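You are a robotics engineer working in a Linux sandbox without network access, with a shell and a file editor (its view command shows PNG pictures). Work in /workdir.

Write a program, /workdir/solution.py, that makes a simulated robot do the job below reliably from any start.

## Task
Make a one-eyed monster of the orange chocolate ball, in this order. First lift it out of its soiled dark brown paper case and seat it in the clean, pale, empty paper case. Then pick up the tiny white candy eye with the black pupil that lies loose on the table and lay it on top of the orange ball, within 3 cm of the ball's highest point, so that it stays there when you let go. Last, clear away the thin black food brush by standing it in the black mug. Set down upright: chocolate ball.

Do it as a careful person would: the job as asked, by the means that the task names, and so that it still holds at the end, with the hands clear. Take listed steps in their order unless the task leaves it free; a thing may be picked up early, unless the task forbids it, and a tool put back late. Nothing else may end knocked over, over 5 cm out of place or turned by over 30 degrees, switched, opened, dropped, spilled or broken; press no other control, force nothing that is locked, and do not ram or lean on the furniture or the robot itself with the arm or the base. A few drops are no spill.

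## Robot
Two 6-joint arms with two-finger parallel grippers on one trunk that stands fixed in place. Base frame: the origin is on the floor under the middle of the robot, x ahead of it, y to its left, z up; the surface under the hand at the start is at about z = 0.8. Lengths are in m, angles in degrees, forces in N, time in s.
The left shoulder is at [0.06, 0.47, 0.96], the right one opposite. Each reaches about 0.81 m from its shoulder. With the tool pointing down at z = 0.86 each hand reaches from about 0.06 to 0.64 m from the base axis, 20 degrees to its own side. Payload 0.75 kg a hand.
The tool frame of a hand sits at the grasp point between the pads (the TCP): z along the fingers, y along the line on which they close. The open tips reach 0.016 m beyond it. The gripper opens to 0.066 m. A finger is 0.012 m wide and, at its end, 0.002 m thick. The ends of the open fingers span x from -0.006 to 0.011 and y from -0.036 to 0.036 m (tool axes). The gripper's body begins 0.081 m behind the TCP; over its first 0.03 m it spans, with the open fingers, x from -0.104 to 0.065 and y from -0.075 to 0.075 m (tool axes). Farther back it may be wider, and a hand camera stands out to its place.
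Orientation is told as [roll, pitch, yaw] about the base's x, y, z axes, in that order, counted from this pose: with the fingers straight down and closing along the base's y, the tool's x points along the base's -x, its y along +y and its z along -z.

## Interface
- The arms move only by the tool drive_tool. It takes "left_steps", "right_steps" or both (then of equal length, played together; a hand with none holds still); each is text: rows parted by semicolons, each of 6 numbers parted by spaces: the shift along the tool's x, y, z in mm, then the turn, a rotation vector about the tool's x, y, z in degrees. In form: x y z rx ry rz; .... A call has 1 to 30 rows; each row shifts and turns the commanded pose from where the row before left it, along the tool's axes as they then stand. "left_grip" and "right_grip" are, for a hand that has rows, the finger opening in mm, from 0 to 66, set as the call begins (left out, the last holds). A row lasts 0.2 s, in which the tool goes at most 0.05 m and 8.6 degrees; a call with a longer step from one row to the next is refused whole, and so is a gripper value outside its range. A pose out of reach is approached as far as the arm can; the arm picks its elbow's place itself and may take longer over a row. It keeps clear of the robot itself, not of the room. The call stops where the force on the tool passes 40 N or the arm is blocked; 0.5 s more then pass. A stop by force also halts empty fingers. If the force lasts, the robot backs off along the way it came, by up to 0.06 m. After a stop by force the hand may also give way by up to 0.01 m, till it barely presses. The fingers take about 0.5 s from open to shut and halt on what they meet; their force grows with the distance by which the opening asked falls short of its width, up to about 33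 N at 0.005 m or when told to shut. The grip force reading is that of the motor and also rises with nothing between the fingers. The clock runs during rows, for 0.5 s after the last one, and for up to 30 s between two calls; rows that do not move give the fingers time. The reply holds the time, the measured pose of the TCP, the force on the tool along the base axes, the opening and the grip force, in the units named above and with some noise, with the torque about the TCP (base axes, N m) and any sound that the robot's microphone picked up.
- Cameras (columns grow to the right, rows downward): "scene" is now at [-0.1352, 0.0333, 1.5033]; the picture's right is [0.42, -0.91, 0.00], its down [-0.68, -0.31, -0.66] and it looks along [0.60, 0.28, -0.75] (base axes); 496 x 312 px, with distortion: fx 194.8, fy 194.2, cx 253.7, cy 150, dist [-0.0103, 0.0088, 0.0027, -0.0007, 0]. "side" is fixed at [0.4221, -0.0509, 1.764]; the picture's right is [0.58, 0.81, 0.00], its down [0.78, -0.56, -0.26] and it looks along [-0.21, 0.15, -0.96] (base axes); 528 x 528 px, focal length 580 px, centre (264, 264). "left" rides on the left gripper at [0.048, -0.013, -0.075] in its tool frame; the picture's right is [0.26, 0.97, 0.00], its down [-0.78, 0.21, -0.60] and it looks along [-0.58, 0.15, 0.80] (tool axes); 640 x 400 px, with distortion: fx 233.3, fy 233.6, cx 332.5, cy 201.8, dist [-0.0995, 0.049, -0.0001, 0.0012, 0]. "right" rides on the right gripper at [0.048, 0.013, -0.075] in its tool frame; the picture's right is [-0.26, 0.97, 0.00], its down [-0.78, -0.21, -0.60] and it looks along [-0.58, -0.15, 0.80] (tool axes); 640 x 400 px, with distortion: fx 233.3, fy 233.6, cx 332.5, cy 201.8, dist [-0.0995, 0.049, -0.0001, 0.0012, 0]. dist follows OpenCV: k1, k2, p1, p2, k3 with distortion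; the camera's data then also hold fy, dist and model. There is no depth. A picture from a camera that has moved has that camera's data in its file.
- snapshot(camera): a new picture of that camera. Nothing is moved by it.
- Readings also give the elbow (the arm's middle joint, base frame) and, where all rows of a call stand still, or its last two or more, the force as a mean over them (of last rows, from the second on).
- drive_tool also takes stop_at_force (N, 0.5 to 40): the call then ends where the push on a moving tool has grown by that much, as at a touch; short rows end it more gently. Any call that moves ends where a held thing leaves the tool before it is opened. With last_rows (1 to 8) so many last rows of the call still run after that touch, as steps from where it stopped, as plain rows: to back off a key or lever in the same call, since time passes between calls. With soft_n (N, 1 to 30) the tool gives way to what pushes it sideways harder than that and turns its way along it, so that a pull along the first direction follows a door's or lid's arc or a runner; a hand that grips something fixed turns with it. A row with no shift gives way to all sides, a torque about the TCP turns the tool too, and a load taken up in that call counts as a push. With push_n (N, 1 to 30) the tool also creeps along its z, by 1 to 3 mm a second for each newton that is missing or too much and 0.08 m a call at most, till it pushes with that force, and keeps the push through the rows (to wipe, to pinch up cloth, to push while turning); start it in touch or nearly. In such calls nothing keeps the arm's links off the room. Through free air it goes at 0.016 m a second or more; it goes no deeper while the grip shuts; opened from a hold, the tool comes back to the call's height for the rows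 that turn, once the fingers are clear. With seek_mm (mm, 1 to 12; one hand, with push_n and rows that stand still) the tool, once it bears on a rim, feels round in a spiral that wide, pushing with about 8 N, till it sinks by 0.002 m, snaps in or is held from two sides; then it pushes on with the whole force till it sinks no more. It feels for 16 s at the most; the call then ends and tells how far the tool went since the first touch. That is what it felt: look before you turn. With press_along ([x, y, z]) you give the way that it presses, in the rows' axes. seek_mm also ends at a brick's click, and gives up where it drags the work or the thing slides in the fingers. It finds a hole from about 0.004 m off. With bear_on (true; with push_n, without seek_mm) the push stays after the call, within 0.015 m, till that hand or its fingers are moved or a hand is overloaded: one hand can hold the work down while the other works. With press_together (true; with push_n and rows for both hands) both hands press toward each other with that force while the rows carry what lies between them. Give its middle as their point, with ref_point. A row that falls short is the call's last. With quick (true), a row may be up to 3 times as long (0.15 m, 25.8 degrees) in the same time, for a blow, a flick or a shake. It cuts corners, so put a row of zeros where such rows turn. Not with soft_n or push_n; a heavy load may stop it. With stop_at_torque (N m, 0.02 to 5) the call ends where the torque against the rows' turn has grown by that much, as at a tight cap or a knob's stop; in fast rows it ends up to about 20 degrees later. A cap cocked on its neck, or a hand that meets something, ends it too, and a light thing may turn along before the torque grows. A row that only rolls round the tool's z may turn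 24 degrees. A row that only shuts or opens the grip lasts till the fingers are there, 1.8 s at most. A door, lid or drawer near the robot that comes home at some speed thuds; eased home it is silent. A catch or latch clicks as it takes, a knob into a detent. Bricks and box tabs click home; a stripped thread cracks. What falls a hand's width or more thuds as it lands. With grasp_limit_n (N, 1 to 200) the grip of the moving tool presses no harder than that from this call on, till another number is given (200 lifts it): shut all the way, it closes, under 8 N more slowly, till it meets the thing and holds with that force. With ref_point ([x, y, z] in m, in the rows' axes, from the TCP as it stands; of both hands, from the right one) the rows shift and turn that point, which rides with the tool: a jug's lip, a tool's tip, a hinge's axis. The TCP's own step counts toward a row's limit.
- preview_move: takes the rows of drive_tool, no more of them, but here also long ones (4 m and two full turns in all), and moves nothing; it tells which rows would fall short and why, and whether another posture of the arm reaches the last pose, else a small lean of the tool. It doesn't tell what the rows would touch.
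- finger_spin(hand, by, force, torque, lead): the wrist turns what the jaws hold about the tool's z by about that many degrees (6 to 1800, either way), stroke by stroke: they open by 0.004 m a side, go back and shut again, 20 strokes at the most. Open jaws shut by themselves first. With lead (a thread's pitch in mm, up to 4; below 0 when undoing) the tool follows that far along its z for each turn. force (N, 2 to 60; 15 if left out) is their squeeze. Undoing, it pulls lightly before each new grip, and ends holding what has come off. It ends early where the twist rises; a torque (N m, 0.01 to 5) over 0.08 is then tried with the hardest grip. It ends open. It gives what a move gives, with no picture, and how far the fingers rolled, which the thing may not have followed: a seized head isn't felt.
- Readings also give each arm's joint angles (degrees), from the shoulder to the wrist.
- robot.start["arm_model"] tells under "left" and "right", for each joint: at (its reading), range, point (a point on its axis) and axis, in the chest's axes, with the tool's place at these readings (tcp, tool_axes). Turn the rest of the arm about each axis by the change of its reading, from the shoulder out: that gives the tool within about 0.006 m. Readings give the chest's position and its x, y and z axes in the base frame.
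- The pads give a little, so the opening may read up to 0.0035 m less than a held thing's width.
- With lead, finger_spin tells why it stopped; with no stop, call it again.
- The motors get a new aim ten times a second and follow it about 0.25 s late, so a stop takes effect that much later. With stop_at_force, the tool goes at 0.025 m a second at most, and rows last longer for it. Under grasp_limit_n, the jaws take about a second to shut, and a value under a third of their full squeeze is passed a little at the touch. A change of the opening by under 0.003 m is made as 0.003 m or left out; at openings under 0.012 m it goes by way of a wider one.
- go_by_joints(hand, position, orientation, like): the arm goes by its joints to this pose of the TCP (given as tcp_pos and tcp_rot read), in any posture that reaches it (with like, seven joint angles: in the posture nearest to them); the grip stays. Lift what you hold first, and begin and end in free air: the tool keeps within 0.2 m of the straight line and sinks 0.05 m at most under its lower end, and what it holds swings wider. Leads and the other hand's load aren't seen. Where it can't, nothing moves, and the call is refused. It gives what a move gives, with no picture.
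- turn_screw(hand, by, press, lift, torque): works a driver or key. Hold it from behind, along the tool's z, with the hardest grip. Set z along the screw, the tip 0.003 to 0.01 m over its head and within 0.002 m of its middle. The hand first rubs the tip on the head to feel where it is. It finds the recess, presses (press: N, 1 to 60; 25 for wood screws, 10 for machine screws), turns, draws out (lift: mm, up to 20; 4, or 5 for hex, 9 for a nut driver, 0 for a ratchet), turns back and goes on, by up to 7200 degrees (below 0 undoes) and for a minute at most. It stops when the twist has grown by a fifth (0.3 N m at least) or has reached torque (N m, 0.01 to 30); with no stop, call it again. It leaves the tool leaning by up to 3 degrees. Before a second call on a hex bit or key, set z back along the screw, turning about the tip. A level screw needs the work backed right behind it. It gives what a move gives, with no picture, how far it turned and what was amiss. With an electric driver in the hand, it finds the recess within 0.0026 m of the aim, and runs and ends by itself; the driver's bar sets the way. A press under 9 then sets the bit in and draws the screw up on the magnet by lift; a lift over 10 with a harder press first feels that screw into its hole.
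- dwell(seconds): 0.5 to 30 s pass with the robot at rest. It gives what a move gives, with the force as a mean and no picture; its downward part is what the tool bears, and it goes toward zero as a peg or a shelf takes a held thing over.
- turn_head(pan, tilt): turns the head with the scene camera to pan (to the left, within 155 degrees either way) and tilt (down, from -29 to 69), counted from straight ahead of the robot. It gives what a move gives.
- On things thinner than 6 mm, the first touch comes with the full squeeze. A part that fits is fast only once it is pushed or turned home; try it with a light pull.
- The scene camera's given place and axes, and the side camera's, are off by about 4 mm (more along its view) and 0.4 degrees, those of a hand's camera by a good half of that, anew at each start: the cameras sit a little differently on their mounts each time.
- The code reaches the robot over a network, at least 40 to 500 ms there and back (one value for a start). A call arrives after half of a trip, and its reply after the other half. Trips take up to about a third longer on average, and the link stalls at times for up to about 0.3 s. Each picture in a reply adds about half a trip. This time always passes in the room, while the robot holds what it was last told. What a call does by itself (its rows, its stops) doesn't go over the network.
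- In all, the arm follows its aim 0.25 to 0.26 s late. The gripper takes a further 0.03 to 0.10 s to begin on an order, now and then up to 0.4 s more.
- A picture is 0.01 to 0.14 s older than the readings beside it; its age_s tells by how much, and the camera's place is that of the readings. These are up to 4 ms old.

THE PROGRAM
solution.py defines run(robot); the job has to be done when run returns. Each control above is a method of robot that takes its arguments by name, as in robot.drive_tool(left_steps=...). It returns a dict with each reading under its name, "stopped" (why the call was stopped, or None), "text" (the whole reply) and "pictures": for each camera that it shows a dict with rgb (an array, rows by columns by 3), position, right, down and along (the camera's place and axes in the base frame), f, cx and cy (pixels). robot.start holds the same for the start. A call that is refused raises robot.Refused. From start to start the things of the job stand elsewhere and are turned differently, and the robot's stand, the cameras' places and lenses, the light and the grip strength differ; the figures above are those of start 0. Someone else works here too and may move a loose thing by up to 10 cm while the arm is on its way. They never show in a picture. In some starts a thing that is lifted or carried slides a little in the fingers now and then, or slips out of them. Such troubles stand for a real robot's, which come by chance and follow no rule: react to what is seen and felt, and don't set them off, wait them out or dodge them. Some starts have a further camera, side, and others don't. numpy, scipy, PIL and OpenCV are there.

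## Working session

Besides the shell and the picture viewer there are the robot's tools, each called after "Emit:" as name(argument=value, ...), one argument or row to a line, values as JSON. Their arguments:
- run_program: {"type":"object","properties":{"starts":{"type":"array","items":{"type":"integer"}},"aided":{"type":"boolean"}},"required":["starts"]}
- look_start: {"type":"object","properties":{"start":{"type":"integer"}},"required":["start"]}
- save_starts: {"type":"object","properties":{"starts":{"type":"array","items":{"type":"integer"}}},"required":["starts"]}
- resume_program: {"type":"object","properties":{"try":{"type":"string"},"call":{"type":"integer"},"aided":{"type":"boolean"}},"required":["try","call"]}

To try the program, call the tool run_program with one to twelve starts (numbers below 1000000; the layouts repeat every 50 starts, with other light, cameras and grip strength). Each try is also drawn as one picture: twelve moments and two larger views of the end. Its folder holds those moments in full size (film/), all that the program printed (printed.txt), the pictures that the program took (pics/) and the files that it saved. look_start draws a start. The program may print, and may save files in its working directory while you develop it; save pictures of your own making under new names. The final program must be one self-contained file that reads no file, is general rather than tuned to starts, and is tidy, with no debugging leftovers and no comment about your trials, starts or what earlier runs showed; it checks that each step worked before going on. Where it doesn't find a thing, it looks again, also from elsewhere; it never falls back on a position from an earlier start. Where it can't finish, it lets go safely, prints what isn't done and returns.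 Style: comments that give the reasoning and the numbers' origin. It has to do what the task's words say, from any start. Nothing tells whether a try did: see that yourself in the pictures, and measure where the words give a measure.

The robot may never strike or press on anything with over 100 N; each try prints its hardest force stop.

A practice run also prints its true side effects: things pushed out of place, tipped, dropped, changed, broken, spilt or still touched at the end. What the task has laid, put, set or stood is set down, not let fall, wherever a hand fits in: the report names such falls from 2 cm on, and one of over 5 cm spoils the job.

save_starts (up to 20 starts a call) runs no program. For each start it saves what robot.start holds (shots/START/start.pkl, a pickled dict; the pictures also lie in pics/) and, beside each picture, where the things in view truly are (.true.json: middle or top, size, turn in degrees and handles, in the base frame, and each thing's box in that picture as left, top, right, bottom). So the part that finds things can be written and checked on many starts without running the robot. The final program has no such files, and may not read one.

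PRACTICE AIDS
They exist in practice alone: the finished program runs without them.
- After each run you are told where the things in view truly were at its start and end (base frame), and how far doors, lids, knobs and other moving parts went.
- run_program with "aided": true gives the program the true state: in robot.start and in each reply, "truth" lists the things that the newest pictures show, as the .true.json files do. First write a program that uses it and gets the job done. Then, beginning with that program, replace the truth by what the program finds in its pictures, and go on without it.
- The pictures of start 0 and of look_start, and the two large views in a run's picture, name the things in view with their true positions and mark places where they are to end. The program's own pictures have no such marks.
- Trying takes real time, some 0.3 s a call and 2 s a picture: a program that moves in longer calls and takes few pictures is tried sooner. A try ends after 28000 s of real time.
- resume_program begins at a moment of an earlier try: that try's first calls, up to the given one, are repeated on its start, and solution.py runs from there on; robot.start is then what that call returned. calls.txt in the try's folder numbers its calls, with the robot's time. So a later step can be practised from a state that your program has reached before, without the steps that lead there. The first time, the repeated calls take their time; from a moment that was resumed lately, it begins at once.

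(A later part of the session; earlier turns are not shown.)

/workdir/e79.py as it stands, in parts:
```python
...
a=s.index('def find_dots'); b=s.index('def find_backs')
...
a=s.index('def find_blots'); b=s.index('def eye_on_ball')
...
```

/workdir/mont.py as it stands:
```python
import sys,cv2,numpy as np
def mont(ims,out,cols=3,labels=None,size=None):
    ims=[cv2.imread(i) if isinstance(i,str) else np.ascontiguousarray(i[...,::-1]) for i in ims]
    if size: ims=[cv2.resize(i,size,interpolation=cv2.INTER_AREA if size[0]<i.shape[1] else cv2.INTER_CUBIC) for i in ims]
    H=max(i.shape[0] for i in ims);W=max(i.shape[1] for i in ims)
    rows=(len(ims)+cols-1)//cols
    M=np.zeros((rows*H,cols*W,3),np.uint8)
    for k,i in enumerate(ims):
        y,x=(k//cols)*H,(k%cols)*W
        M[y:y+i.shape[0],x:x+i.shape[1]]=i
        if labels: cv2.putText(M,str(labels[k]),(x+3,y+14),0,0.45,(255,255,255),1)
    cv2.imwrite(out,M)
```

Emit:
run_program(
  starts=[175,176,177,178,180,182,183,184,185,186,187,188],
)

```text
start 175: the program ran to its end; ended at 278 s after 125 calls; force stops 0; side effects: none; picture: runs/059_start175/film.png
truly, at the start (base frame, m): chocolate bomb middle [0.43, -0.09, 0.833], turned -90.0 degrees; paper case middle [0.413, 0.068, 0.814], turned 81.0 degrees; candy eye middle [0.33, -0.141, 0.802], turned -111.0 degrees; food brush middle [0.293, 0.223, 0.803], turned -96.0 degrees; mug middle [0.387, 0.298, 0.847], turned 99.0 degrees; soiled paper case middle [0.43, -0.09, 0.814], turned -90.0 degrees; left eye of the bomb middle [0.655, 0.06, 0.866], turned -79.0 degrees
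truly, at the end (base frame, m): chocolate bomb middle [0.413, 0.067, 0.833], turned -79.0 degrees; paper case middle [0.413, 0.068, 0.814], turned 81.0 degrees; candy eye middle [0.412, 0.064, 0.867], turned -105.0 degrees; food brush middle [0.378, 0.277, 0.869], turned -154.0 degrees; mug middle [0.387, 0.298, 0.847], turned 99.0 degrees; round piping nozzle middle [0.522, -0.394, 0.814], turned -4.0 degrees; round-tip piping bag middle [0.519, -0.488, 0.82]; soiled paper case middle [0.43, -0.09, 0.814], turned -90.0 degrees; grass piping nozzle middle [0.601, -0.394, 0.814], turned -177.0 degrees; candle remote middle [0.58, 0.57, 0.807], turned -90.0 degrees; grass-tip piping bag middle [0.602, -0.488, 0.821]; right table drawer middle [0.471, -0.27, 0.683], slid to 0.0 (shut 0.0, open 0.36); left table drawer middle [0.471, 0.37, 0.683], slid to 0.0 (shut 0.0, open 0.36); sponge middle [0.545, 0.72, 0.816]
truly, parts that move: right table drawer slides from 0 (shut) to 360 (open) mm: 0 at the start, 0 to 0 on the way, 0 at the end; left table drawer slides from 0 (shut) to 360 (open) mm: 0 at the start, 0 to 0 on the way, 0 at the end; remote off button slides from 0 (shut) to 2 (open) mm: -0 at the start, -0 to -0 on the way, -0 at the end; remote on button slides from 0 (shut) to 2 (open) mm: -0 at the start, -0 to -0 on the way, -0 at the end; string lights switch slides from -12 (shut) to 0 (open) mm: -0 at the start, -0 to -0 on the way, -0 at the end
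All done.

start 176: the program ran to its end; ended at 245 s after 126 calls; force stops 0; side effects: none; picture: runs/059_start176/film.png
truly, at the start (base frame, m): chocolate bomb middle [0.48, -0.04, 0.833], turned -90.0 degrees; paper case middle [0.448, 0.141, 0.814], turned -66.0 degrees; candy eye middle [0.495, 0.036, 0.802], turned -11.0 degrees; food brush middle [0.354, 0.094, 0.803], turned 85.0 degrees; mug middle [0.454, 0.277, 0.847], turned 108.0 degrees; soiled paper case middle [0.48, -0.04, 0.814], turned -90.0 degrees; skeleton hand ornament middle [0.698, 0.268, 0.821], turned -90.0 degrees; left eye of the bomb middle [0.705, 0.11, 0.866], turned -79.0 degrees; left table drawer middle [0.521, 0.42, 0.683], slid to 0.0 (shut 0.0, open 0.36); right eye of the bomb middle [0.713, 0.094, 0.866], turned -116.0 degrees
truly, at the end (base frame, m): chocolate bomb middle [0.45, 0.142, 0.833], turned -50.0 degrees; paper case middle [0.448, 0.141, 0.814], turned -66.0 degrees; candy eye middle [0.451, 0.141, 0.867], turned 1.0 degrees; food brush middle [0.481, 0.252, 0.876], turned 164.0 degrees; mug middle [0.454, 0.277, 0.847], turned 109.0 degrees; round piping nozzle middle [0.572, -0.344, 0.814], turned -4.0 degrees; round-tip piping bag middle [0.569, -0.438, 0.82]; grass piping nozzle middle [0.651, -0.344, 0.814], turned -177.0 degrees; grass-tip piping bag middle [0.652, -0.438, 0.821]; soiled paper case middle [0.48, -0.04, 0.814], turned -90.0 degrees; remote off button middle [0.616, 0.62, 0.815], slid to -0.0 (shut 0.0, open 0.002); left table drawer middle [0.521, 0.42, 0.683], slid to 0.0 (shut 0.0, open 0.36)
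truly, parts that move: left table drawer slides from 0 (shut) to 360 (open) mm: 0 at the start, 0 to 0 on the way, 0 at the end; remote off button slides from 0 (shut) to 2 (open) mm: -0 at the start, -0 to -0 on the way, -0 at the end; right table drawer slides from 0 (shut) to 360 (open) mm: 0 at the start, 0 to 0 on the way, 0 at the end; remote on button slides from 0 (shut) to 2 (open) mm: -0 at the start, -0 to -0 on the way, -0 at the end
All done.

start 177: the program ran to its end; ended at 257 s after 126 calls; force stops 0; side effects: none; picture: runs/059_start177/film.png
truly, at the start (base frame, m): chocolate bomb middle [0.48, -0.14, 0.833], turned -90.0 degrees; paper case middle [0.48, 0.0, 0.814], turned -90.0 degrees; candy eye middle [0.358, -0.151, 0.802], turned 40.0 degrees; food brush middle [0.393, 0.047, 0.803], turned 66.0 degrees; mug middle [0.469, 0.219, 0.847], turned -139.0 degrees; soiled paper case middle [0.48, -0.14, 0.814], turned -90.0 degrees; round-tip piping bag middle [0.569, -0.538, 0.82]; teaspoon middle [0.63, -0.72, 0.807], turned 0.0 degrees
truly, at the end (base frame, m): chocolate bomb middle [0.479, -0.001, 0.833], turned -80.0 degrees; paper case middle [0.48, 0.0, 0.814], turned -90.0 degrees; candy eye middle [0.48, -0.002, 0.867], turned 41.0 degrees; food brush middle [0.49, 0.25, 0.875], turned -117.0 degrees; mug middle [0.469, 0.219, 0.847], turned -139.0 degrees; soiled paper case middle [0.479, -0.139, 0.814], turned -90.0 degrees; round piping nozzle middle [0.572, -0.444, 0.814], turned -4.0 degrees; round-tip piping bag middle [0.569, -0.538, 0.82]; candle remote middle [0.63, 0.52, 0.807], turned -90.0 degrees; grass piping nozzle middle [0.651, -0.444, 0.814], turned -177.0 degrees; sponge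 middle [0.595, 0.67, 0.816]; right table drawer middle [0.521, -0.32, 0.683], slid to 0.0 (shut 0.0, open 0.36)
truly, parts that move: right table drawer slides from 0 (shut) to 360 (open) mm: 0 at the start, 0 to 0 on the way, 0 at the end; left table drawer slides from 0 (shut) to 360 (open) mm: 0 at the start, 0 to 0 on the way, 0 at the end; remote off button slides from 0 (shut) to 2 (open) mm: -0 at the start, -0 to -0 on the way, -0 at the end; dial turns from 0 (shut) to 355 (open) degrees: 0 at the start, 0 to 0 on the way, 0 at the end; remote on button slides from 0 (shut) to 2 (open) mm: -0 at the start, -0 to -0 on the way, -0 at the end; string lights switch slides from -12 (shut) to 0 (open) mm: -0 at the start, -0 to -0 on the way, -0 at the end
All done.

start 178: the program ran to its end; ended at 263 s after 131 calls; force stops 0; side effects: none; picture: runs/059_start178/film.png
truly, at the start (base frame, m): chocolate bomb middle [0.48, -0.09, 0.833], turned -90.0 degrees; paper case middle [0.481, 0.066, 0.814], turned -135.0 degrees; candy eye middle [0.345, 0.013, 0.802], turned -143.0 degrees; food brush middle [0.35, 0.113, 0.803], turned -90.0 degrees; mug middle [0.42, 0.216, 0.847], turned 76.0 degrees; soiled paper case middle [0.48, -0.09, 0.814], turned -90.0 degrees
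truly, at the end (base frame, m): chocolate bomb middle [0.478, 0.066, 0.833], turned -82.0 degrees; paper case middle [0.48, 0.064, 0.814], turned -140.0 degrees; candy eye middle [0.478, 0.068, 0.867], turned -112.0 degrees; food brush middle [0.425, 0.19, 0.869], turned -48.0 degrees; mug middle [0.42, 0.216, 0.847], turned 76.0 degrees; round piping nozzle middle [0.572, -0.394, 0.814], turned -4.0 degrees; round-tip piping bag middle [0.569, -0.488, 0.82]; soiled paper case middle [0.48, -0.09, 0.814], turned -90.0 degrees; grass piping nozzle middle [0.651, -0.394, 0.814], turned -177.0 degrees; candle remote middle [0.63, 0.57, 0.807], turned -90.0 degrees; right table drawer middle [0.521, -0.27, 0.683], slid to 0.0 (shut 0.0, open 0.36); left table drawer middle [0.521, 0.37, 0.683], slid to 0.0 (shut 0.0, open 0.36)
truly, parts that move: right table drawer slides from 0 (shut) to 360 (open) mm: 0 at the start, 0 to 0 on the way, 0 at the end; left table drawer slides from 0 (shut) to 360 (open) mm: 0 at the start, 0 to 0 on the way, 0 at the end; remote off button slides from 0 (shut) to 2 (open) mm: -0 at the start, -0 to -0 on the way, -0 at the end; remote on button slides from 0 (shut) to 2 (open) mm: -0 at the start, -0 to -0 on the way, -0 at the end; string lights switch slides from -12 (shut) to 0 (open) mm: -0 at the start, -0 to -0 on the way, -0 at the end
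All done.

start 180: the program ran to its end; ended at 257 s after 130 calls; force stops 0; side effects: none; picture: runs/059_start180/film.png
truly, at the start (base frame, m): chocolate bomb middle [0.43, -0.09, 0.833], turned -90.0 degrees; paper case middle [0.401, 0.09, 0.814], turned -148.0 degrees; candy eye middle [0.284, -0.066, 0.802], turned 5.0 degrees; food brush middle [0.277, 0.038, 0.803], turned -56.0 degrees; mug middle [0.304, 0.211, 0.847], turned 168.0 degrees; soiled paper case middle [0.43, -0.09, 0.814], turned -90.0 degrees
truly, at the end (base frame, m): chocolate bomb middle [0.401, 0.088, 0.833], turned -77.0 degrees; paper case middle [0.401, 0.09, 0.814], turned -148.0 degrees; candy eye middle [0.403, 0.086, 0.867], turned 25.0 degrees; food brush middle [0.331, 0.227, 0.875], turned -121.0 degrees; mug middle [0.304, 0.211, 0.847], turned 168.0 degrees; round piping nozzle middle [0.522, -0.394, 0.814], turned -4.0 degrees; round-tip piping bag middle [0.519, -0.488, 0.82]; soiled paper case middle [0.43, -0.09, 0.814], turned -90.0 degrees; grass piping nozzle middle [0.601, -0.394, 0.814], turned -177.0 degrees; candle remote middle [0.58, 0.57, 0.807], turned -90.0 degrees; grass-tip piping bag middle [0.602, -0.488, 0.821]; left table drawer middle [0.471, 0.37, 0.683], slid to 0.0 (shut 0.0, open 0.36); right table drawer middle [0.471, -0.27, 0.683], slid to 0.0 (shut 0.0, open 0.36); sponge middle [0.545, 0.72, 0.816]
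truly, parts that move: right table drawer slides from 0 (shut) to 360 (open) mm: 0 at the start, 0 to 0 on the way, 0 at the end; left table drawer slides from 0 (shut) to 360 (open) mm: 0 at the start, 0 to 0 on the way, 0 at the end; remote on button slides from 0 (shut) to 2 (open) mm: -0 at the start, -0 to -0 on the way, -0 at the end; remote off button slides from 0 (shut) to 2 (open) mm: -0 at the start, -0 to -0 on the way, -0 at the end; string lights switch slides from -12 (shut) to 0 (open) mm: -0 at the start, -0 to -0 on the way, -0 at the end
All done.

start 182: the program ran to its end; ended at 231 s after 123 calls; force stops 0; side effects: none; picture: runs/059_start182/film.png
truly, at the start (base frame, m): chocolate bomb middle [0.43, -0.09, 0.833], turned -90.0 degrees; paper case middle [0.406, 0.058, 0.814], turned 107.0 degrees; candy eye middle [0.282, -0.023, 0.802], turned 103.0 degrees; food brush middle [0.324, 0.165, 0.803], turned 161.0 degrees; mug middle [0.414, 0.301, 0.847], turned -78.0 degrees; soiled paper case middle [0.43, -0.09, 0.814], turned -90.0 degrees; left eye of the bomb middle [0.655, 0.06, 0.866], turned -79.0 degrees; right eye of the bomb middle [0.663, 0.043, 0.866], turned -116.0 degrees
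truly, at the end (base frame, m): chocolate bomb middle [0.409, 0.059, 0.833], turned -79.0 degrees; paper case middle [0.406, 0.058, 0.814], turned 107.0 degrees; candy eye middle [0.41, 0.059, 0.867], turned 120.0 degrees; food brush middle [0.427, 0.307, 0.874], turned 142.0 degrees; mug middle [0.414, 0.301, 0.847], turned -78.0 degrees; round piping nozzle middle [0.522, -0.394, 0.814], turned -4.0 degrees; round-tip piping bag middle [0.519, -0.488, 0.82]; soiled paper case middle [0.43, -0.09, 0.814], turned -90.0 degrees; remote off button middle [0.566, 0.57, 0.815], slid to -0.0 (shut 0.0, open 0.002); grass piping nozzle middle [0.601, -0.394, 0.814], turned -177.0 degrees; candle remote middle [0.58, 0.57, 0.807], turned -90.0 degrees; grass-tip piping bag middle [0.602, -0.488, 0.821]; right table drawer middle [0.471, -0.27, 0.683], slid to 0.0 (shut 0.0, open 0.36); left table drawer middle [0.471, 0.37, 0.683], slid to 0.0 (shut 0.0, open 0.36); sponge middle [0.545, 0.72, 0.816]
truly, parts that move: right table drawer slides from 0 (shut) to 360 (open) mm: 0 at the start, 0 to 0 on the way, 0 at the end; remote off button slides from 0 (shut) to 2 (open) mm: -0 at the start, -0 to -0 on the way, -0 at the end; left table drawer slides from 0 (shut) to 360 (open) mm: 0 at the start, 0 to 0 on the way, 0 at the end; remote on button slides from 0 (shut) to 2 (open) mm: -0 at the start, -0 to -0 on the way, -0 at the end; string lights switch slides from -12 (shut) to 0 (open) mm: -0 at the start, -0 to -0 on the way, -0 at the end
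All done.

start 183: the program ran to its end; ended at 264 s after 128 calls; force stops 0; side effects: none; picture: runs/059_start183/film.png
truly, at the start (base frame, m): chocolate bomb middle [0.43, -0.14, 0.833], turned -90.0 degrees; paper case middle [0.407, 0.055, 0.814], turned 8.0 degrees; food brush middle [0.266, 0.122, 0.803], turned -54.0 degrees; mug middle [0.411, 0.281, 0.847], turned 104.0 degrees; soiled paper case middle [0.43, -0.14, 0.814], turned -90.0 degrees
truly, at the end (base frame, m): chocolate bomb middle [0.406, 0.054, 0.833], turned -75.0 degrees; paper case middle [0.407, 0.055, 0.814], turned 8.0 degrees; candy eye middle [0.408, 0.051, 0.867], turned 82.0 degrees; food brush middle [0.419, 0.285, 0.875], turned -107.0 degrees; mug middle [0.411, 0.281, 0.847], turned 104.0 degrees; round piping nozzle middle [0.522, -0.444, 0.814], turned -4.0 degrees; soiled paper case middle [0.43, -0.14, 0.814], turned -90.0 degrees; round-tip piping bag middle [0.519, -0.538, 0.82]; candle remote middle [0.58, 0.52, 0.807], turned -90.0 degrees; grass piping nozzle middle [0.601, -0.444, 0.814], turned -177.0 degrees; sponge middle [0.545, 0.67, 0.816]; right table drawer middle [0.471, -0.32, 0.683], slid to 0.0 (shut 0.0, open 0.36); grass-tip piping bag middle [0.602, -0.538, 0.821]; left table drawer middle [0.471, 0.32, 0.683], slid to 0.0 (shut 0.0, open 0.36)
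truly, parts that move: right table drawer slides from 0 (shut) to 360 (open) mm: 0 at the start, 0 to 0 on the way, 0 at the end; left table drawer slides from 0 (shut) to 360 (open) mm: 0 at the start, 0 to 0 on the way, 0 at the end; remote off button slides from 0 (shut) to 2 (open) mm: -0 at the start, -0 to -0 on the way, -0 at the end; dial turns from 0 (shut) to 355 (open) degrees: 0 at the start, 0 to 0 on the way, 0 at the end; remote on button slides from 0 (shut) to 2 (open) mm: -0 at the start, -0 to -0 on the way, -0 at the end; string lights switch slides from -12 (shut) to 0 (open) mm: -0 at the start, -0 to -0 on the way, -0 at the end
All done.

start 184: the program ran to its end; ended at 233 s after 126 calls; force stops 0; side effects: none; picture: runs/059_start184/film.png
truly, at the start (base frame, m): chocolate bomb middle [0.48, -0.14, 0.833], turned -90.0 degrees; paper case middle [0.452, 0.015, 0.814], turned 24.0 degrees; candy eye middle [0.389, -0.142, 0.802], turned 66.0 degrees; food brush middle [0.306, 0.055, 0.803], turned -89.0 degrees; mug middle [0.412, 0.246, 0.847], turned 127.0 degrees; soiled paper case middle [0.48, -0.14, 0.814], turned -90.0 degrees
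truly, at the end (base frame, m): chocolate bomb middle [0.451, 0.013, 0.833], turned -77.0 degrees; paper case middle [0.452, 0.015, 0.814], turned 24.0 degrees; candy eye middle [0.451, 0.014, 0.867], turned 72.0 degrees; food brush middle [0.428, 0.251, 0.874], turned -108.0 degrees; mug middle [0.412, 0.246, 0.847], turned 127.0 degrees; soiled paper case middle [0.48, -0.14, 0.814], turned -90.0 degrees; round piping nozzle middle [0.572, -0.444, 0.814], turned -4.0 degrees; round-tip piping bag middle [0.569, -0.538, 0.82]; candle remote middle [0.63, 0.52, 0.807], turned -90.0 degrees; sponge middle [0.595, 0.67, 0.816]; right table drawer middle [0.521, -0.32, 0.683], slid to 0.0 (shut 0.0, open 0.36)
truly, parts that move: right table drawer slides from 0 (shut) to 360 (open) mm: 0 at the start, 0 to 0 on the way, 0 at the end; left table drawer slides from 0 (shut) to 360 (open) mm: 0 at the start, 0 to 0 on the way, 0 at the end; remote off button slides from 0 (shut) to 2 (open) mm: -0 at the start, -0 to -0 on the way, -0 at the end; dial turns from 0 (shut) to 355 (open) degrees: 0 at the start, 0 to 0 on the way, 0 at the end; remote on button slides from 0 (shut) to 2 (open) mm: -0 at the start, -0 to -0 on the way, -0 at the end; string lights switch slides from -12 (shut) to 0 (open) mm: -0 at the start, -0 to -0 on the way, -0 at the end
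All done.

start 185: the program ran to its end; ended at 269 s after 148 calls; force stops 0; side effects: none; picture: runs/059_start185/film.png
truly, at the start (base frame, m): chocolate bomb middle [0.43, -0.09, 0.833], turned -90.0 degrees; paper case middle [0.43, 0.05, 0.814], turned -90.0 degrees; candy eye middle [0.287, 0.009, 0.802], turned -157.0 degrees; food brush middle [0.312, 0.116, 0.803], turned 144.0 degrees; mug middle [0.388, 0.287, 0.847], turned 142.0 degrees; soiled paper case middle [0.43, -0.09, 0.814], turned -90.0 degrees; skeleton hand ornament middle [0.648, 0.218, 0.821], turned -90.0 degrees; chocolate bomb with eyes middle [0.661, 0.053, 0.833], turned -90.0 degrees
truly, at the end (base frame, m): chocolate bomb middle [0.426, 0.049, 0.833], turned -80.0 degrees; paper case middle [0.429, 0.05, 0.814], turned -89.0 degrees; candy eye middle [0.426, 0.05, 0.867], turned -146.0 degrees; food brush middle [0.423, 0.277, 0.875], turned -178.0 degrees; mug middle [0.388, 0.287, 0.847], turned 142.0 degrees; round piping nozzle middle [0.522, -0.394, 0.814], turned -4.0 degrees; round-tip piping bag middle [0.519, -0.488, 0.82]; soiled paper case middle [0.43, -0.09, 0.814], turned -90.0 degrees; grass piping nozzle middle [0.601, -0.394, 0.814], turned -177.0 degrees; candle remote middle [0.58, 0.57, 0.807], turned -90.0 degrees; grass-tip piping bag middle [0.602, -0.488, 0.821]; right table drawer middle [0.471, -0.27, 0.683], slid to 0.0 (shut 0.0, open 0.36); left table drawer middle [0.471, 0.37, 0.683], slid to 0.0 (shut 0.0, open 0.36)
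truly, parts that move: right table drawer slides from 0 (shut) to 360 (open) mm: 0 at the start, 0 to 0 on the way, 0 at the end; left table drawer slides from 0 (shut) to 360 (open) mm: 0 at the start, 0 to 0 on the way, 0 at the end; remote off button slides from 0 (shut) to 2 (open) mm: -0 at the start, -0 to -0 on the way, -0 at the end; remote on button slides from 0 (shut) to 2 (open) mm: -0 at the start, -0 to -0 on the way, -0 at the end; string lights switch slides from -12 (shut) to 0 (open) mm: -0 at the start, -0 to -0 on the way, -0 at the end
All done.

start 186: the program ran to its end; ended at 269 s after 127 calls; force stops 0; side effects: none; picture: runs/059_start186/film.png
truly, at the start (base frame, m): chocolate bomb middle [0.48, -0.09, 0.833], turned -90.0 degrees; paper case middle [0.485, 0.096, 0.814], turned -16.0 degrees; candy eye middle [0.325, -0.042, 0.802], turned 45.0 degrees; food brush middle [0.376, 0.197, 0.803], turned -125.0 degrees; mug middle [0.48, 0.218, 0.847], turned 90.0 degrees; soiled paper case middle [0.48, -0.09, 0.814], turned -90.0 degrees
truly, at the end (base frame, m): chocolate bomb middle [0.485, 0.097, 0.833], turned -49.0 degrees; paper case middle [0.485, 0.096, 0.814], turned -16.0 degrees; candy eye middle [0.488, 0.095, 0.867], turned 67.0 degrees; food brush middle [0.485, 0.189, 0.869], turned -63.0 degrees; mug middle [0.48, 0.218, 0.847], turned 90.0 degrees; round piping nozzle middle [0.572, -0.394, 0.814], turned -4.0 degrees; round-tip piping bag middle [0.569, -0.488, 0.82]; soiled paper case middle [0.48, -0.09, 0.814], turned -90.0 degrees; remote off button middle [0.616, 0.57, 0.815], slid to -0.0 (shut 0.0, open 0.002); candle remote middle [0.63, 0.57, 0.807], turned -90.0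 degrees; grass piping nozzle middle [0.651, -0.394, 0.814], turned -177.0 degrees; left table drawer middle [0.521, 0.37, 0.683], slid to 0.0 (shut 0.0, open 0.36); right table drawer middle [0.521, -0.27, 0.683], slid to 0.0 (shut 0.0, open 0.36); grass-tip piping bag middle [0.652, -0.488, 0.821]
truly, parts that move: right table drawer slides from 0 (shut) to 360 (open) mm: 0 at the start, 0 to 0 on the way, 0 at the end; remote off button slides from 0 (shut) to 2 (open) mm: -0 at the start, -0 to -0 on the way, -0 at the end; left table drawer slides from 0 (shut) to 360 (open) mm: 0 at the start, 0 to 0 on the way, 0 at the end; remote on button slides from 0 (shut) to 2 (open) mm: -0 at the start, -0 to -0 on the way, -0 at the end; string lights switch slides from -12 (shut) to 0 (open) mm: -0 at the start, -0 to -0 on the way, -0 at the end
All done.

start 187: the program ran to its end; ended at 234 s after 128 calls; force stops 0; side effects: none; picture: runs/059_start187/film.png
truly, at the start (base frame, m): chocolate bomb middle [0.43, -0.04, 0.833], turned -90.0 degrees; paper case middle [0.417, 0.065, 0.814], turned 156.0 degrees; candy eye middle [0.262, 0.007, 0.802], turned -105.0 degrees; food brush middle [0.267, 0.141, 0.803], turned -66.0 degrees; mug middle [0.414, 0.206, 0.847], turned 166.0 degrees; soiled paper case middle [0.43, -0.04, 0.814], turned -90.0 degrees
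truly, at the end (base frame, m): chocolate bomb middle [0.418, 0.062, 0.833], turned -65.0 degrees; paper case middle [0.417, 0.065, 0.814], turned 156.0 degrees; candy eye middle [0.416, 0.063, 0.867], turned -87.0 degrees; food brush middle [0.421, 0.184, 0.874], turned 66.0 degrees; mug middle [0.414, 0.206, 0.847], turned 166.0 degrees; round piping nozzle middle [0.522, -0.344, 0.814], turned -4.0 degrees; round-tip piping bag middle [0.519, -0.438, 0.82]; grass piping nozzle middle [0.601, -0.344, 0.814], turned -177.0 degrees; grass-tip piping bag middle [0.602, -0.438, 0.821]; candle remote middle [0.58, 0.62, 0.807], turned -90.0 degrees; left table drawer middle [0.471, 0.42, 0.683], slid to 0.0 (shut 0.0, open 0.36); soiled paper case middle [0.43, -0.04, 0.814], turned -90.0 degrees; right table drawer middle [0.471, -0.22, 0.683], slid to 0.0 (shut 0.0, open 0.36)
truly, parts that move: right table drawer slides from 0 (shut) to 360 (open) mm: 0 at the start, 0 to 0 on the way, 0 at the end; remote off button slides from 0 (shut) to 2 (open) mm: -0 at the start, -0 to -0 on the way, -0 at the end; left table drawer slides from 0 (shut) to 360 (open) mm: 0 at the start, 0 to 0 on the way, 0 at the end; remote on button slides from 0 (shut) to 2 (open) mm: -0 at the start, -0 to -0 on the way, -0 at the end
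All done.

start 188: the program ran to its end; ended at 1053 s after 513 calls; force stops 0; side effects: spare case tipped; spare case was pushed out of place; picture: runs/059_start188/film.png
truly, at the start (base frame, m): chocolate bomb middle [0.43, -0.09, 0.833], turned -90.0 degrees; paper case middle [0.41, 0.101, 0.814], turned 177.0 degrees; candy eye middle [0.284, -0.026, 0.802], turned -134.0 degrees; food brush middle [0.295, 0.188, 0.803], turned 21.0 degrees; mug middle [0.43, 0.218, 0.847], turned 90.0 degrees; soiled paper case middle [0.43, -0.09, 0.814], turned -90.0 degrees; left eye of the bomb middle [0.655, 0.06, 0.866], turned -79.0 degrees; right eye of the bomb middle [0.663, 0.044, 0.866], turned -116.0 degrees; skeleton hand ornament middle [0.648, 0.218, 0.821], turned -90.0 degrees; chocolate bomb with eyes middle [0.661, 0.053, 0.833], turned -90.0 degrees
truly, at the end (base frame, m): chocolate bomb middle [0.354, 0.16, 0.832], turned -55.0 degrees; paper case middle [0.425, 0.118, 0.827], turned 178.0 degrees; candy eye middle [0.423, 0.116, 0.803], turned 172.0 degrees; food brush middle [0.295, 0.188, 0.803], turned 21.0 degrees; mug middle [0.406, 0.297, 0.847], turned 92.0 degrees; round piping nozzle middle [0.522, -0.394, 0.814], turned -4.0 degrees; round-tip piping bag middle [0.519, -0.488, 0.82]; soiled paper case middle [0.438, -0.114, 0.814], turned -89.0 degrees; grass piping nozzle middle [0.601, -0.394, 0.814], turned -177.0 degrees; candle remote middle [0.58, 0.57, 0.807], turned -90.0 degrees; grass-tip piping bag middle [0.602, -0.488, 0.821]; right table drawer middle [0.471, -0.27, 0.683], slid to 0.0 (shut 0.0, open 0.36); left table drawer middle [0.471, 0.37, 0.683], slid to 0.0 (shut 0.0, open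 0.36); sponge middle [0.545, 0.72, 0.816]
truly, parts that move: right table drawer slides from 0 (shut) to 360 (open) mm: 0 at the start, 0 to 0 on the way, 0 at the end; left table drawer slides from 0 (shut) to 360 (open) mm: 0 at the start, 0 to 0 on the way, 0 at the end; remote off button slides from 0 (shut) to 2 (open) mm: -0 at the start, -0 to -0 on the way, -0 at the end; remote on button slides from 0 (shut) to 2 (open) mm: -0 at the start, -0 to -0 on the way, -0 at the end; string lights switch slides from -12 (shut) to 0 (open) mm: -0 at the start, -0 to -0 on the way, -0 at the end
Trouble: the left arm was stopped: stopped in row 3 (left hand): the held thing left the tool; the commanded pose is now the measured one
Giving up: the eye is nowhere to be seen
Trouble: the mug isn't where it was
Trouble: the clean case isn't where it was
Trouble: the clean case has moved
Trouble: the clean case isn't where it was
Trouble: the clean case isn't where it was
Trouble: the clean case isn't where it was
Giving up: the clean case is nowhere to be seen
Not done: seating the ball in the clean case; laying the eye on the ball; standing the brush in the mug
```

View /workdir/runs/059_start188/film.png

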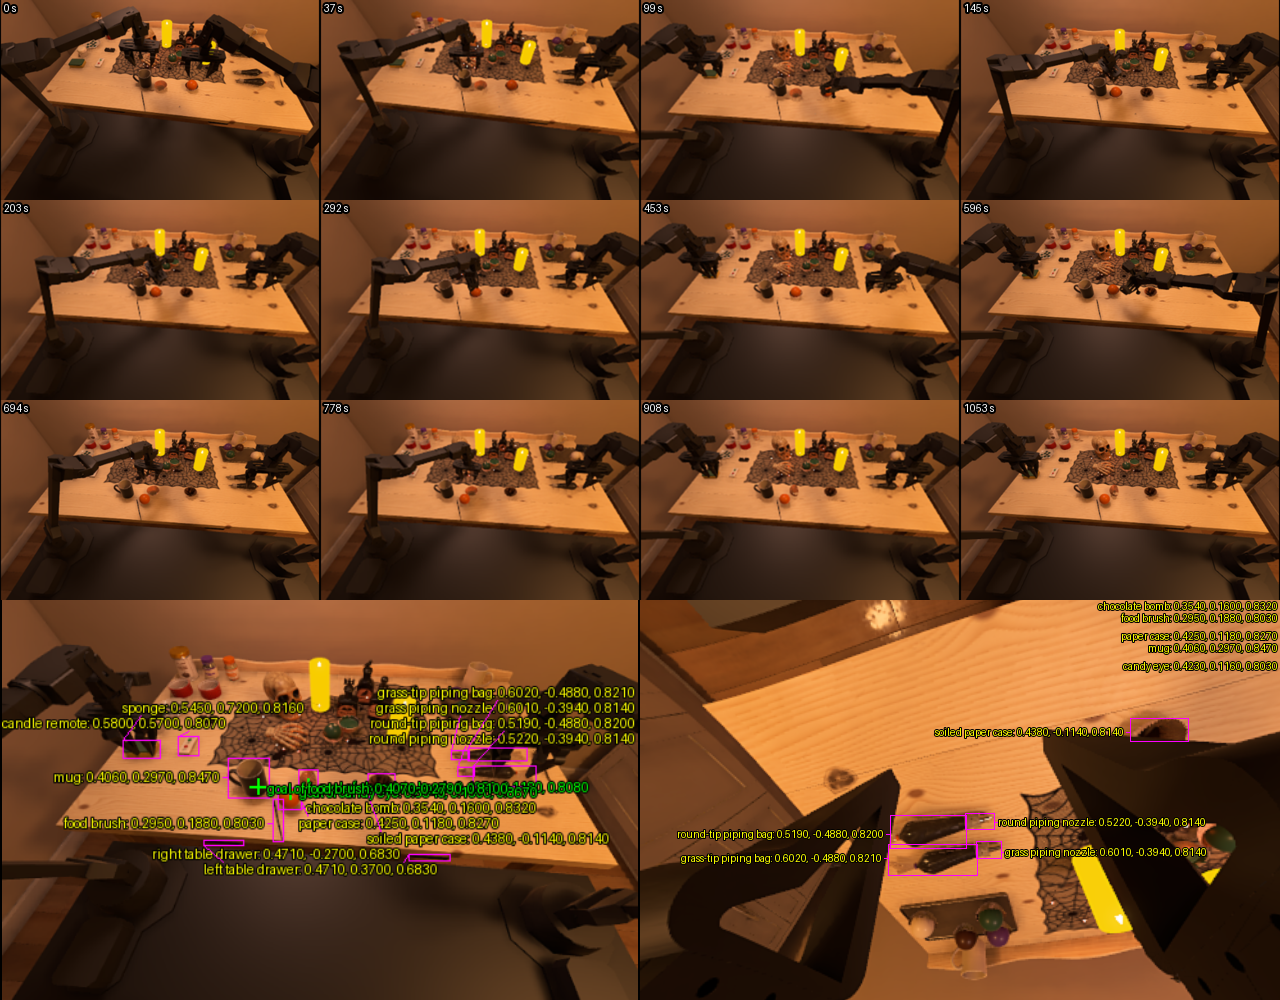

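```bash
cd /workdir && sed -n 466,644p src/i_job.py; ls runs/059_start188; cat runs/059_start188/printed.txt; cat rpl.py
```

```text
        return False

    def fish_eye(self):
        """An eye that fell near the ball and shows nowhere may be under it; False if that is ruled out."""
        room, needs = self.room, ("mug", "ball", "clean case")
        if room.fished or apart(room.lost.get("eye", UP), room.at.get("ball", -np.ones(3))) > 0.12:
            return False
        room.fished = True
        if self.achieve(lambda: self.move_ball(aside=True), lambda: self.seat() != "clean case", needs):
            self.achieve(self.clear_case, self.case_is_clear, needs, attempts=8)
        return True

    def case_is_clear(self):
        for view in self.views_of(at_height(self.room.at["clean case"], TABLE), 0.18):
            case = self.measure("clean case", view)
            for score, place in find_eyes(view, around(case, 0.03), TABLE + 0.005, wary=False)[:1]:
                print("# in case", score, 1000 * (place - case))  # DEV
                if score > 0.3:     # the pleats reach 0.2
                    self.room.note("eye", place)
                    return False
        return True

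    def clear_case(self):
        """Take the eye out of the clean case, or first drag it to where the fingers have room."""
        room, options = self.room, []
        eye, case = at_height(room.at["eye"], TABLE), at_height(room.at["clean case"], TABLE)
        if apart(eye, case) < 0.008:
            arm, pick, _ = self.plan_transfer("eye", eye, eye, flat_grasp, AJAR, eye_cost)
            self.take_eye(arm, pick)
            return self.put_back(aside=True)
        # One fingertip bears on the eye, and the other is outside the far wall. As the jaws narrow
        # to 34 mm the case can't follow, so the eye slides to its middle.
        out = unit(eye - case)
        for arm, turn, lean in itertools.product(self.arms, (90, -90, 75, -75, 105, -105), (0, 10, 20)):
            tool = attitude(np.arctan2(out[1], out[0]) + np.radians(turn), np.radians(lean))
            tip = eye + EYE_H * UP - 0.0345 * np.sign(tool[:, 1] @ out) * tool[:, 1]
            merit = room.merit(arm, approach(tip, tool), hand_points(0.066), ("clean case", "eye"))
            options.append((merit - lean / 50 - abs(abs(turn) - 90) / 50, arm, tip, tool))
        merit, arm, tip, tool = best(options)
        print("# plan drag", merit, arm.side, np.degrees(lean_of(tool)))  # DEV
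        if merit < -5:
            raise self.cornered("eye")
        tip = tip + at_height(self.inspect(arm, "clean case", tip, tool, FULL_OPEN) - case, 0)
        arm.slide(tip + 0.008 * UP, tool, within=0.0015)
        arm.lower(tip, tool, touch=0.003)
        arm.grip(34, 8)
        arm.rise(0.045)

    # ------------------------------------------------------------ the brush

    def plan_standing(self, arm, ends, mug):
        """(merit, tip, tool) at which a brush, given by its ends in the hand, stands in the mug."""
        way = unit(ends[1] - ends[0])
        pitch = np.arctan2(way[0], way[2])
        points, options = hand_points(AJAR / 1000), []
        for turn in range(-180, 180, 15):
            # Leaning from the hand, the brush tips out of the jaws and onto the rim by itself.
            tool = attitude(arm.bearing(mug) + np.radians(turn), pitch - np.sign(pitch) * BRUSH_LEAN)
            down = tool @ way
            foot = at_height(mug + down * (MUG_Z - MUG_FLOOR) / 2 / -down[2], MUG_FLOOR)
            tip = foot - tool @ ends[1]
            poses = [(tip, tool), (tip + 0.115 * UP, tool), (stand_off(tip, tool), tool)]
            options.append((self.room.merit(arm, poses, points, ["brush"]) - abs(turn) / 500, tip, tool))
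        return best(options)

    def stow_brush(self):
        room, options = self.room, []
        for view in itertools.islice(self.views_of(room.at["mug"], 0.25), 1):
            self.measure("mug", view)
        mug = room.at["mug"]

        def grasp(ends, tool, along=BRUSH_GRIP):
            return flat_grasp(at_height(ends[0] + along * unit(ends[1] - ends[0]), TABLE), tool)

        # The hand may face along the brush or against it. The bristles belong on top (order 1).
        for arm, order, facing, lean in itertools.product(self.arms, (1, -1), (1, -1), range(0, 50, 10)):
            ends = room.at["brush"][::order]
            way = facing * (ends[1] - ends[0])
            pick = attitude(np.arctan2(way[1], way[0]), np.radians(facing * lean))
            tip = grasp(ends, pick)
            poses = approach(tip, pick) + [(stand_off(grasp(ends, pick, 0.015), pick), pick)]
            merit = room.merit(arm, poses, hand_points(AJAR / 1000), ["brush"])
            if merit > -5:
                merit = min(merit, self.plan_standing(arm, (ends - tip) @ pick, room.at["mug"])[0])
                options.append((merit + 0.3 * order + 0.05 * facing - abs(lean - 20) / 200, arm, order, pick))
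        if not options or best(options)[0] < -5:
            raise self.cornered("brush")
        _, arm, order, pick = best(options)
        print("# plan brush", arm.side, _, order, 0, np.degrees(lean_of(pick)))  # DEV

        # The look is aimed nearer to the end than the grasp, so that no finger hides that end.
        ends = self.inspect(arm, "brush", grasp(room.at["brush"][::order], pick, 0.015), pick, AJAR)[::order]
        arm.slide(grasp(ends, pick) + 0.012 * UP, pick, within=0.002)
        way = unit(ends[1] - ends[0])
        shift = brush_nearby(arm.look(), ends[0] + BRUSH_GRIP * way, way)
        if shift is None:
            raise room.lose("brush")
        ends = ends + shift
        if not arm.lower(grasp(ends, pick), pick):
            raise Trouble("the fingers don't meet the table")
        ends = (ends - grasp(ends, pick)) @ pick
        self.pick_up(arm, "brush", BRUSH_SQUEEZE, (0.002, 0.008), np.linspace(*ends, 12))
        merit, tip, put = self.plan_standing(arm, ends, mug)
        print("# plan standing", merit)  # DEV
        if merit < -5:
            raise Trouble("this hand can't stand the brush in the mug")
        self.hover(arm, tip + 0.115 * UP, put)
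        self.check_hold()
        self.watch_mug()
        arm.slide(tip + 0.015 * UP, put)
        self.check_hold()
        arm.lower(tip, put)
        self.watch_mug()
        self.let_go(mug + 0.04 * UP, "standing brush")

    def brush_is_in_mug(self):
        room = self.room
        if "standing brush" not in room.at:
            return False
        for view in self.views_of(room.at["mug"], 0.22):
            dark = standing_brush(view, self.measure("mug", view))
            print("# brush in mug", dark)  # DEV
            if dark > 0.31:     # the brush is 0.4 to 0.7 darker, the edge of a shadow up to a quarter
                return True
        del room.at["standing brush"]
        room.lost["brush"] = room.at["mug"]
        raise Trouble("the brush doesn't show in the mug")

    # ------------------------------------------------------------ all of it

    def achieve(self, step, check, needs=(), attempts=16):
        """Try a step until its check passes; needs names the things whose places it goes by."""
        self.room.daring = 0.0
        for attempt in range(attempts + 1):
            self.room.whim = min(0.12 * max(attempt - 1, 0), 0.4)
            try:
                if self.troubled:
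                    self.recover()
                    self.troubled = False
                for name in needs:
                    if name in self.room.lost:
                        self.search(name)
                if check():
                    return True
                if attempt < attempts:
                    step()
            # The last three come from a picture in which a fit finds nothing to go by.
            except (Trouble, self.robot.Refused, ValueError, LookupError, cv2.error) as trouble:
                print("Trouble:", trouble)
                self.troubled = True
            except Missing as missing:
                print("Giving up:", missing)
                break
        return False


def run(robot):
    job = Job(robot)
    ball, eye, brush = ("seating the ball in the clean case", "laying the eye on the ball",
                        "standing the brush in the mug")
    steps = {ball: (job.move_ball, job.ball_is_seated, ("mug", "ball", "clean case")),
             eye: (job.place_eye, job.eye_is_on_ball, ("mug", "ball")),
             brush: (job.stow_brush, job.brush_is_in_mug, ("mug", "brush"))}
    undone = list(steps)
    if job.achieve(job.survey, lambda: job.surveyed, attempts=3):
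        while undone:
            if job.achieve(*steps[undone[0]]):
                del undone[0]
            elif undone[0] == eye and job.fish_eye():
                undone.insert(0, ball)
            else:
                break
    # The eye lies loose on a ball that may rock, so it gets one more look when all else is over.
    if not undone and not job.achieve(*steps[eye]):
        undone = [eye]
    if not job.achieve(job.recover, job.hands_are_clear, attempts=3):
        undone.append("getting the hands clear")
    print("Not done: " + "; ".join(undone) if undone else "All done.")
    robot.snapshot(camera="scene")  # DEV
calls.txt
film
film.png
pics
printed.txt
solution.py
Trouble: the left arm was stopped: stopped in row 3 (left hand): the held thing left the tool; the commanded pose is now the measured one
Giving up: the eye is nowhere to be seen
Trouble: the mug isn't where it was
Trouble: the clean case isn't where it was
Trouble: the clean case has moved
Trouble: the clean case isn't where it was
Trouble: the clean case isn't where it was
Trouble: the clean case isn't where it was
Giving up: the clean case is nowhere to be seen
Not done: seating the ball in the clean case; laying the eye on the ball; standing the brush in the mug
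# replay a logged run offline with lib.py; replay(run, upto) returns the Job as it stood after call upto
import pickle,sys,io,contextlib,lib
from lib import *
class Stop(BaseException): pass
def replay(run,upto,quiet=True):
    start,log=pickle.load(open('/workdir/runs/%s/log.pkl'%run,'rb')); k=[0]; J=[]
    class R:
        class Refused(Exception): pass
        def __getattr__(s,name):
            def call(**kw):
                if k[0]>=upto: raise Stop
                assert log[k[0]][0]==name,(k[0],name,log[k[0]][0]); k[0]+=1; return log[k[0]-1][2]
            return call
    R.start=start
    init=Worker.__init__
    def i2(self,r): init(self,r); J.append(self)
    Worker.__init__=i2
    try:
        with contextlib.redirect_stdout(io.StringIO() if quiet else sys.stdout): lib.run(R())
    except Stop: pass
    Worker.__init__=init
    return J[0]
np.set_printoptions(precision=1,suppress=True,linewidth=200)
```

```bash
cd /workdir && awk '{print}' runs/059_start188/calls.txt | cut -c1-170 | awk '{t=$0} NR>=1' | sed -n '1,3p'; grep -n '' runs/059_start188/calls.txt | cut -c1-200 | sed -n '325,400p'; cat pw.py
```

```text
1 1.7 s go_by_joints
2 3.4 s go_by_joints
3 5.6 s drive_tool
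325:325 698.5 s drive_tool
326:326 700.1 s drive_tool
327:327 701.3 s drive_tool
328:328 702.5 s drive_tool
329:329 703.7 s drive_tool
330:330 704.7 s drive_tool
331:331 707.9 s drive_tool
332:332 710.7 s drive_tool
333:333 713.5 s drive_tool
334:334 713.6 s snapshot
335:335 714.5 s go_by_joints
336:336 718.9 s drive_tool
337:337 719.8 s go_by_joints
338:338 724.0 s drive_tool
339:339 724.1 s snapshot
340:340 725.9 s drive_tool
341:341 726.0 s snapshot
342:342 728.3 s drive_tool
343:343 728.4 s snapshot
344:344 734.8 s drive_tool
345:345 737.2 s drive_tool
346:346 737.3 s snapshot
347:347 737.5 s snapshot
348:348 740.6 s drive_tool
349:349 742.0 s drive_tool
350:350 743.4 s drive_tool
351:351 744.8 s drive_tool
352:352 746.0 s drive_tool
353:353 747.2 s drive_tool
354:354 748.4 s drive_tool
355:355 749.4 s drive_tool
356:356 752.8 s drive_tool
357:357 753.8 s drive_tool
358:358 756.6 s drive_tool
359:359 763.0 s drive_tool
360:360 763.1 s snapshot
361:361 764.0 s go_by_joints
362:362 768.4 s drive_tool
363:363 769.2 s go_by_joints
364:364 773.5 s drive_tool
365:365 773.5 s snapshot
366:366 775.8 s drive_tool
367:367 778.2 s drive_tool
368:368 778.3 s snapshot
369:369 778.5 s snapshot
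370:370 781.6 s drive_tool
371:371 783.1 s drive_tool
372:372 784.5 s drive_tool
373:373 785.8 s drive_tool
374:374 786.9 s drive_tool
375:375 788.1 s drive_tool
376:376 789.3 s drive_tool
377:377 790.3 s drive_tool
378:378 796.5 s drive_tool
379:379 799.3 s drive_tool
380:380 802.8 s drive_tool
381:381 802.8 s snapshot
382:382 808.4 s drive_tool
383:383 810.9 s drive_tool
384:384 811.0 s snapshot
385:385 811.1 s snapshot
386:386 814.3 s drive_tool
387:387 815.7 s drive_tool
388:388 817.1 s drive_tool
389:389 818.5 s drive_tool
390:390 819.7 s drive_tool
391:391 820.9 s drive_tool
392:392 822.1 s drive_tool
393:393 823.3 s drive_tool
394:394 824.3 s drive_tool
395:395 827.5 s drive_tool
396:396 830.3 s drive_tool
397:397 836.1 s drive_tool
398:398 836.2 s snapshot
399:399 837.1 s go_by_joints
400:400 840.7 s drive_tool
# pw.py cols width RUN:n,n,a-b ... : montage of logged pictures of several runs
import sys,pickle,numpy as np
from mont import mont
ims=[];lab=[]
for a in sys.argv[3:]:
    run,ns=a.split(':'); start,log=pickle.load(open(f'runs/{run}/log.pkl','rb'))
    for p in ns.split(','):
        for n in range(int(p.split('-')[0]),int(p.split('-')[-1])+1):
            if n<=len(log) and log[n-1][0]=='snapshot':
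                ims.append(list(log[n-1][2]['pictures'].values())[0]['rgb']); lab.append(run.split('start')[1]+':%d'%n)
w=int(sys.argv[2]); mont(ims,'pics/a.png',int(sys.argv[1]),labels=lab,size=(w,w*5//8))
```

```bash
cd /workdir && ls runs/059_start188/pics | grep png | tr '\n' ' ' | fold -w 200; cat mont.py
```

```text
000_left.png 000_right.png 000_scene.png 000_side.png 005_right.png 007_right.png 010_right.png 012_right.png 015_right.png 017_right.png 020_right.png 024_left.png 026_left.png 029_left.png 031_left.
png 034_left.png 036_left.png 039_left.png 043_scene.png 046_right.png 047_scene.png 049_right.png 050_scene.png 053_right.png 065_right.png 069_right.png 079_right.png 083_left.png 086_left.png 087_s
cene.png 089_left.png 091_left.png 092_scene.png 097_left.png 104_left.png 109_left.png 121_left.png 123_left.png 125_left.png 128_left.png 130_left.png 132_left.png 135_left.png 137_left.png 139_left
.png 142_left.png 144_left.png 146_left.png 148_left.png 151_left.png 153_left.png 155_left.png 159_left.png 161_left.png 163_left.png 165_left.png 168_left.png 170_left.png 172_left.png 174_left.png 
177_left.png 180_left.png 184_right.png 186_right.png 188_right.png 191_left.png 195_right.png 198_left.png 202_right.png 204_right.png 207_left.png 210_left.png 213_right.png 216_left.png 219_left.pn
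g 221_left.png 223_left.png 226_left.png 229_left.png 231_left.png 233_left.png 236_right.png 239_right.png 241_right.png 243_right.png 245_right.png 248_right.png 252_right.png 254_right.png 256_righ
t.png 258_right.png 269_left.png 272_left.png 274_left.png 277_left.png 289_right.png 291_right.png 294_right.png 296_right.png 298_right.png 300_right.png 302_right.png 304_right.png 308_right.png 30
9_scene.png 314_left.png 317_left.png 318_scene.png 320_left.png 343_left.png 345_left.png 347_left.png 349_left.png 352_left.png 354_left.png 356_left.png 359_left.png 362_left.png 364_left.png 365_s
cene.png 376_left.png 381_left.png 383_left.png 385_left.png 389_left.png 390_scene.png 403_left.png 408_left.png 412_left.png 413_scene.png 425_left.png 428_left.png 429_scene.png 442_left.png 447_le
ft.png 449_left.png 451_left.png 455_left.png 457_left.png 459_left.png 461_left.png 463_left.png 465_left.png 468_right.png 471_left.png 473_left.png 479_left.png 481_left.png 483_left.png 488_left.p
ng 490_left.png 492_left.png 495_left.png 497_left.png 499_left.png 501_left.png 504_left.png 506_left.png 508_left.png 510_left.png 512_left.png 514_left.png 516_left.png 518_left.png 520_left.png 52
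2_left.png 524_left.png 526_left.png 528_left.png 530_left.png 534_right.png 536_right.png 538_right.png 540_right.png 542_right.png 544_right.png 546_right.png 548_right.png 550_right.png 552_right.p
ng 554_right.png 556_right.png 558_right.png import sys,cv2,numpy as np
def mont(ims,out,cols=3,labels=None,size=None):
    ims=[cv2.imread(i) if isinstance(i,str) else np.ascontiguousarray(i[...,::-1]) for i in ims]
    if size: ims=[cv2.resize(i,size,interpolation=cv2.INTER_AREA if size[0]<i.shape[1] else cv2.INTER_CUBIC) for i in ims]
    H=max(i.shape[0] for i in ims);W=max(i.shape[1] for i in ims)
    rows=(len(ims)+cols-1)//cols
    M=np.zeros((rows*H,cols*W,3),np.uint8)
    for k,i in enumerate(ims):
        y,x=(k//cols)*H,(k%cols)*W
        M[y:y+i.shape[0],x:x+i.shape[1]]=i
        if labels: cv2.putText(M,str(labels[k]),(x+3,y+14),0,0.45,(255,255,255),1)
    cv2.imwrite(out,M)
```

```bash
cd /workdir && python -c "
from mont import mont
ns=[121,123,320,343,345,347,349,352,354,356,359,362,364,376,381,383,385,389,403,408]
mont(['runs/059_start188/pics/%03d_left.png'%n for n in ns],'pics/a.png',4,labels=ns,size=(480,300))"
```

```text
(no output)
```

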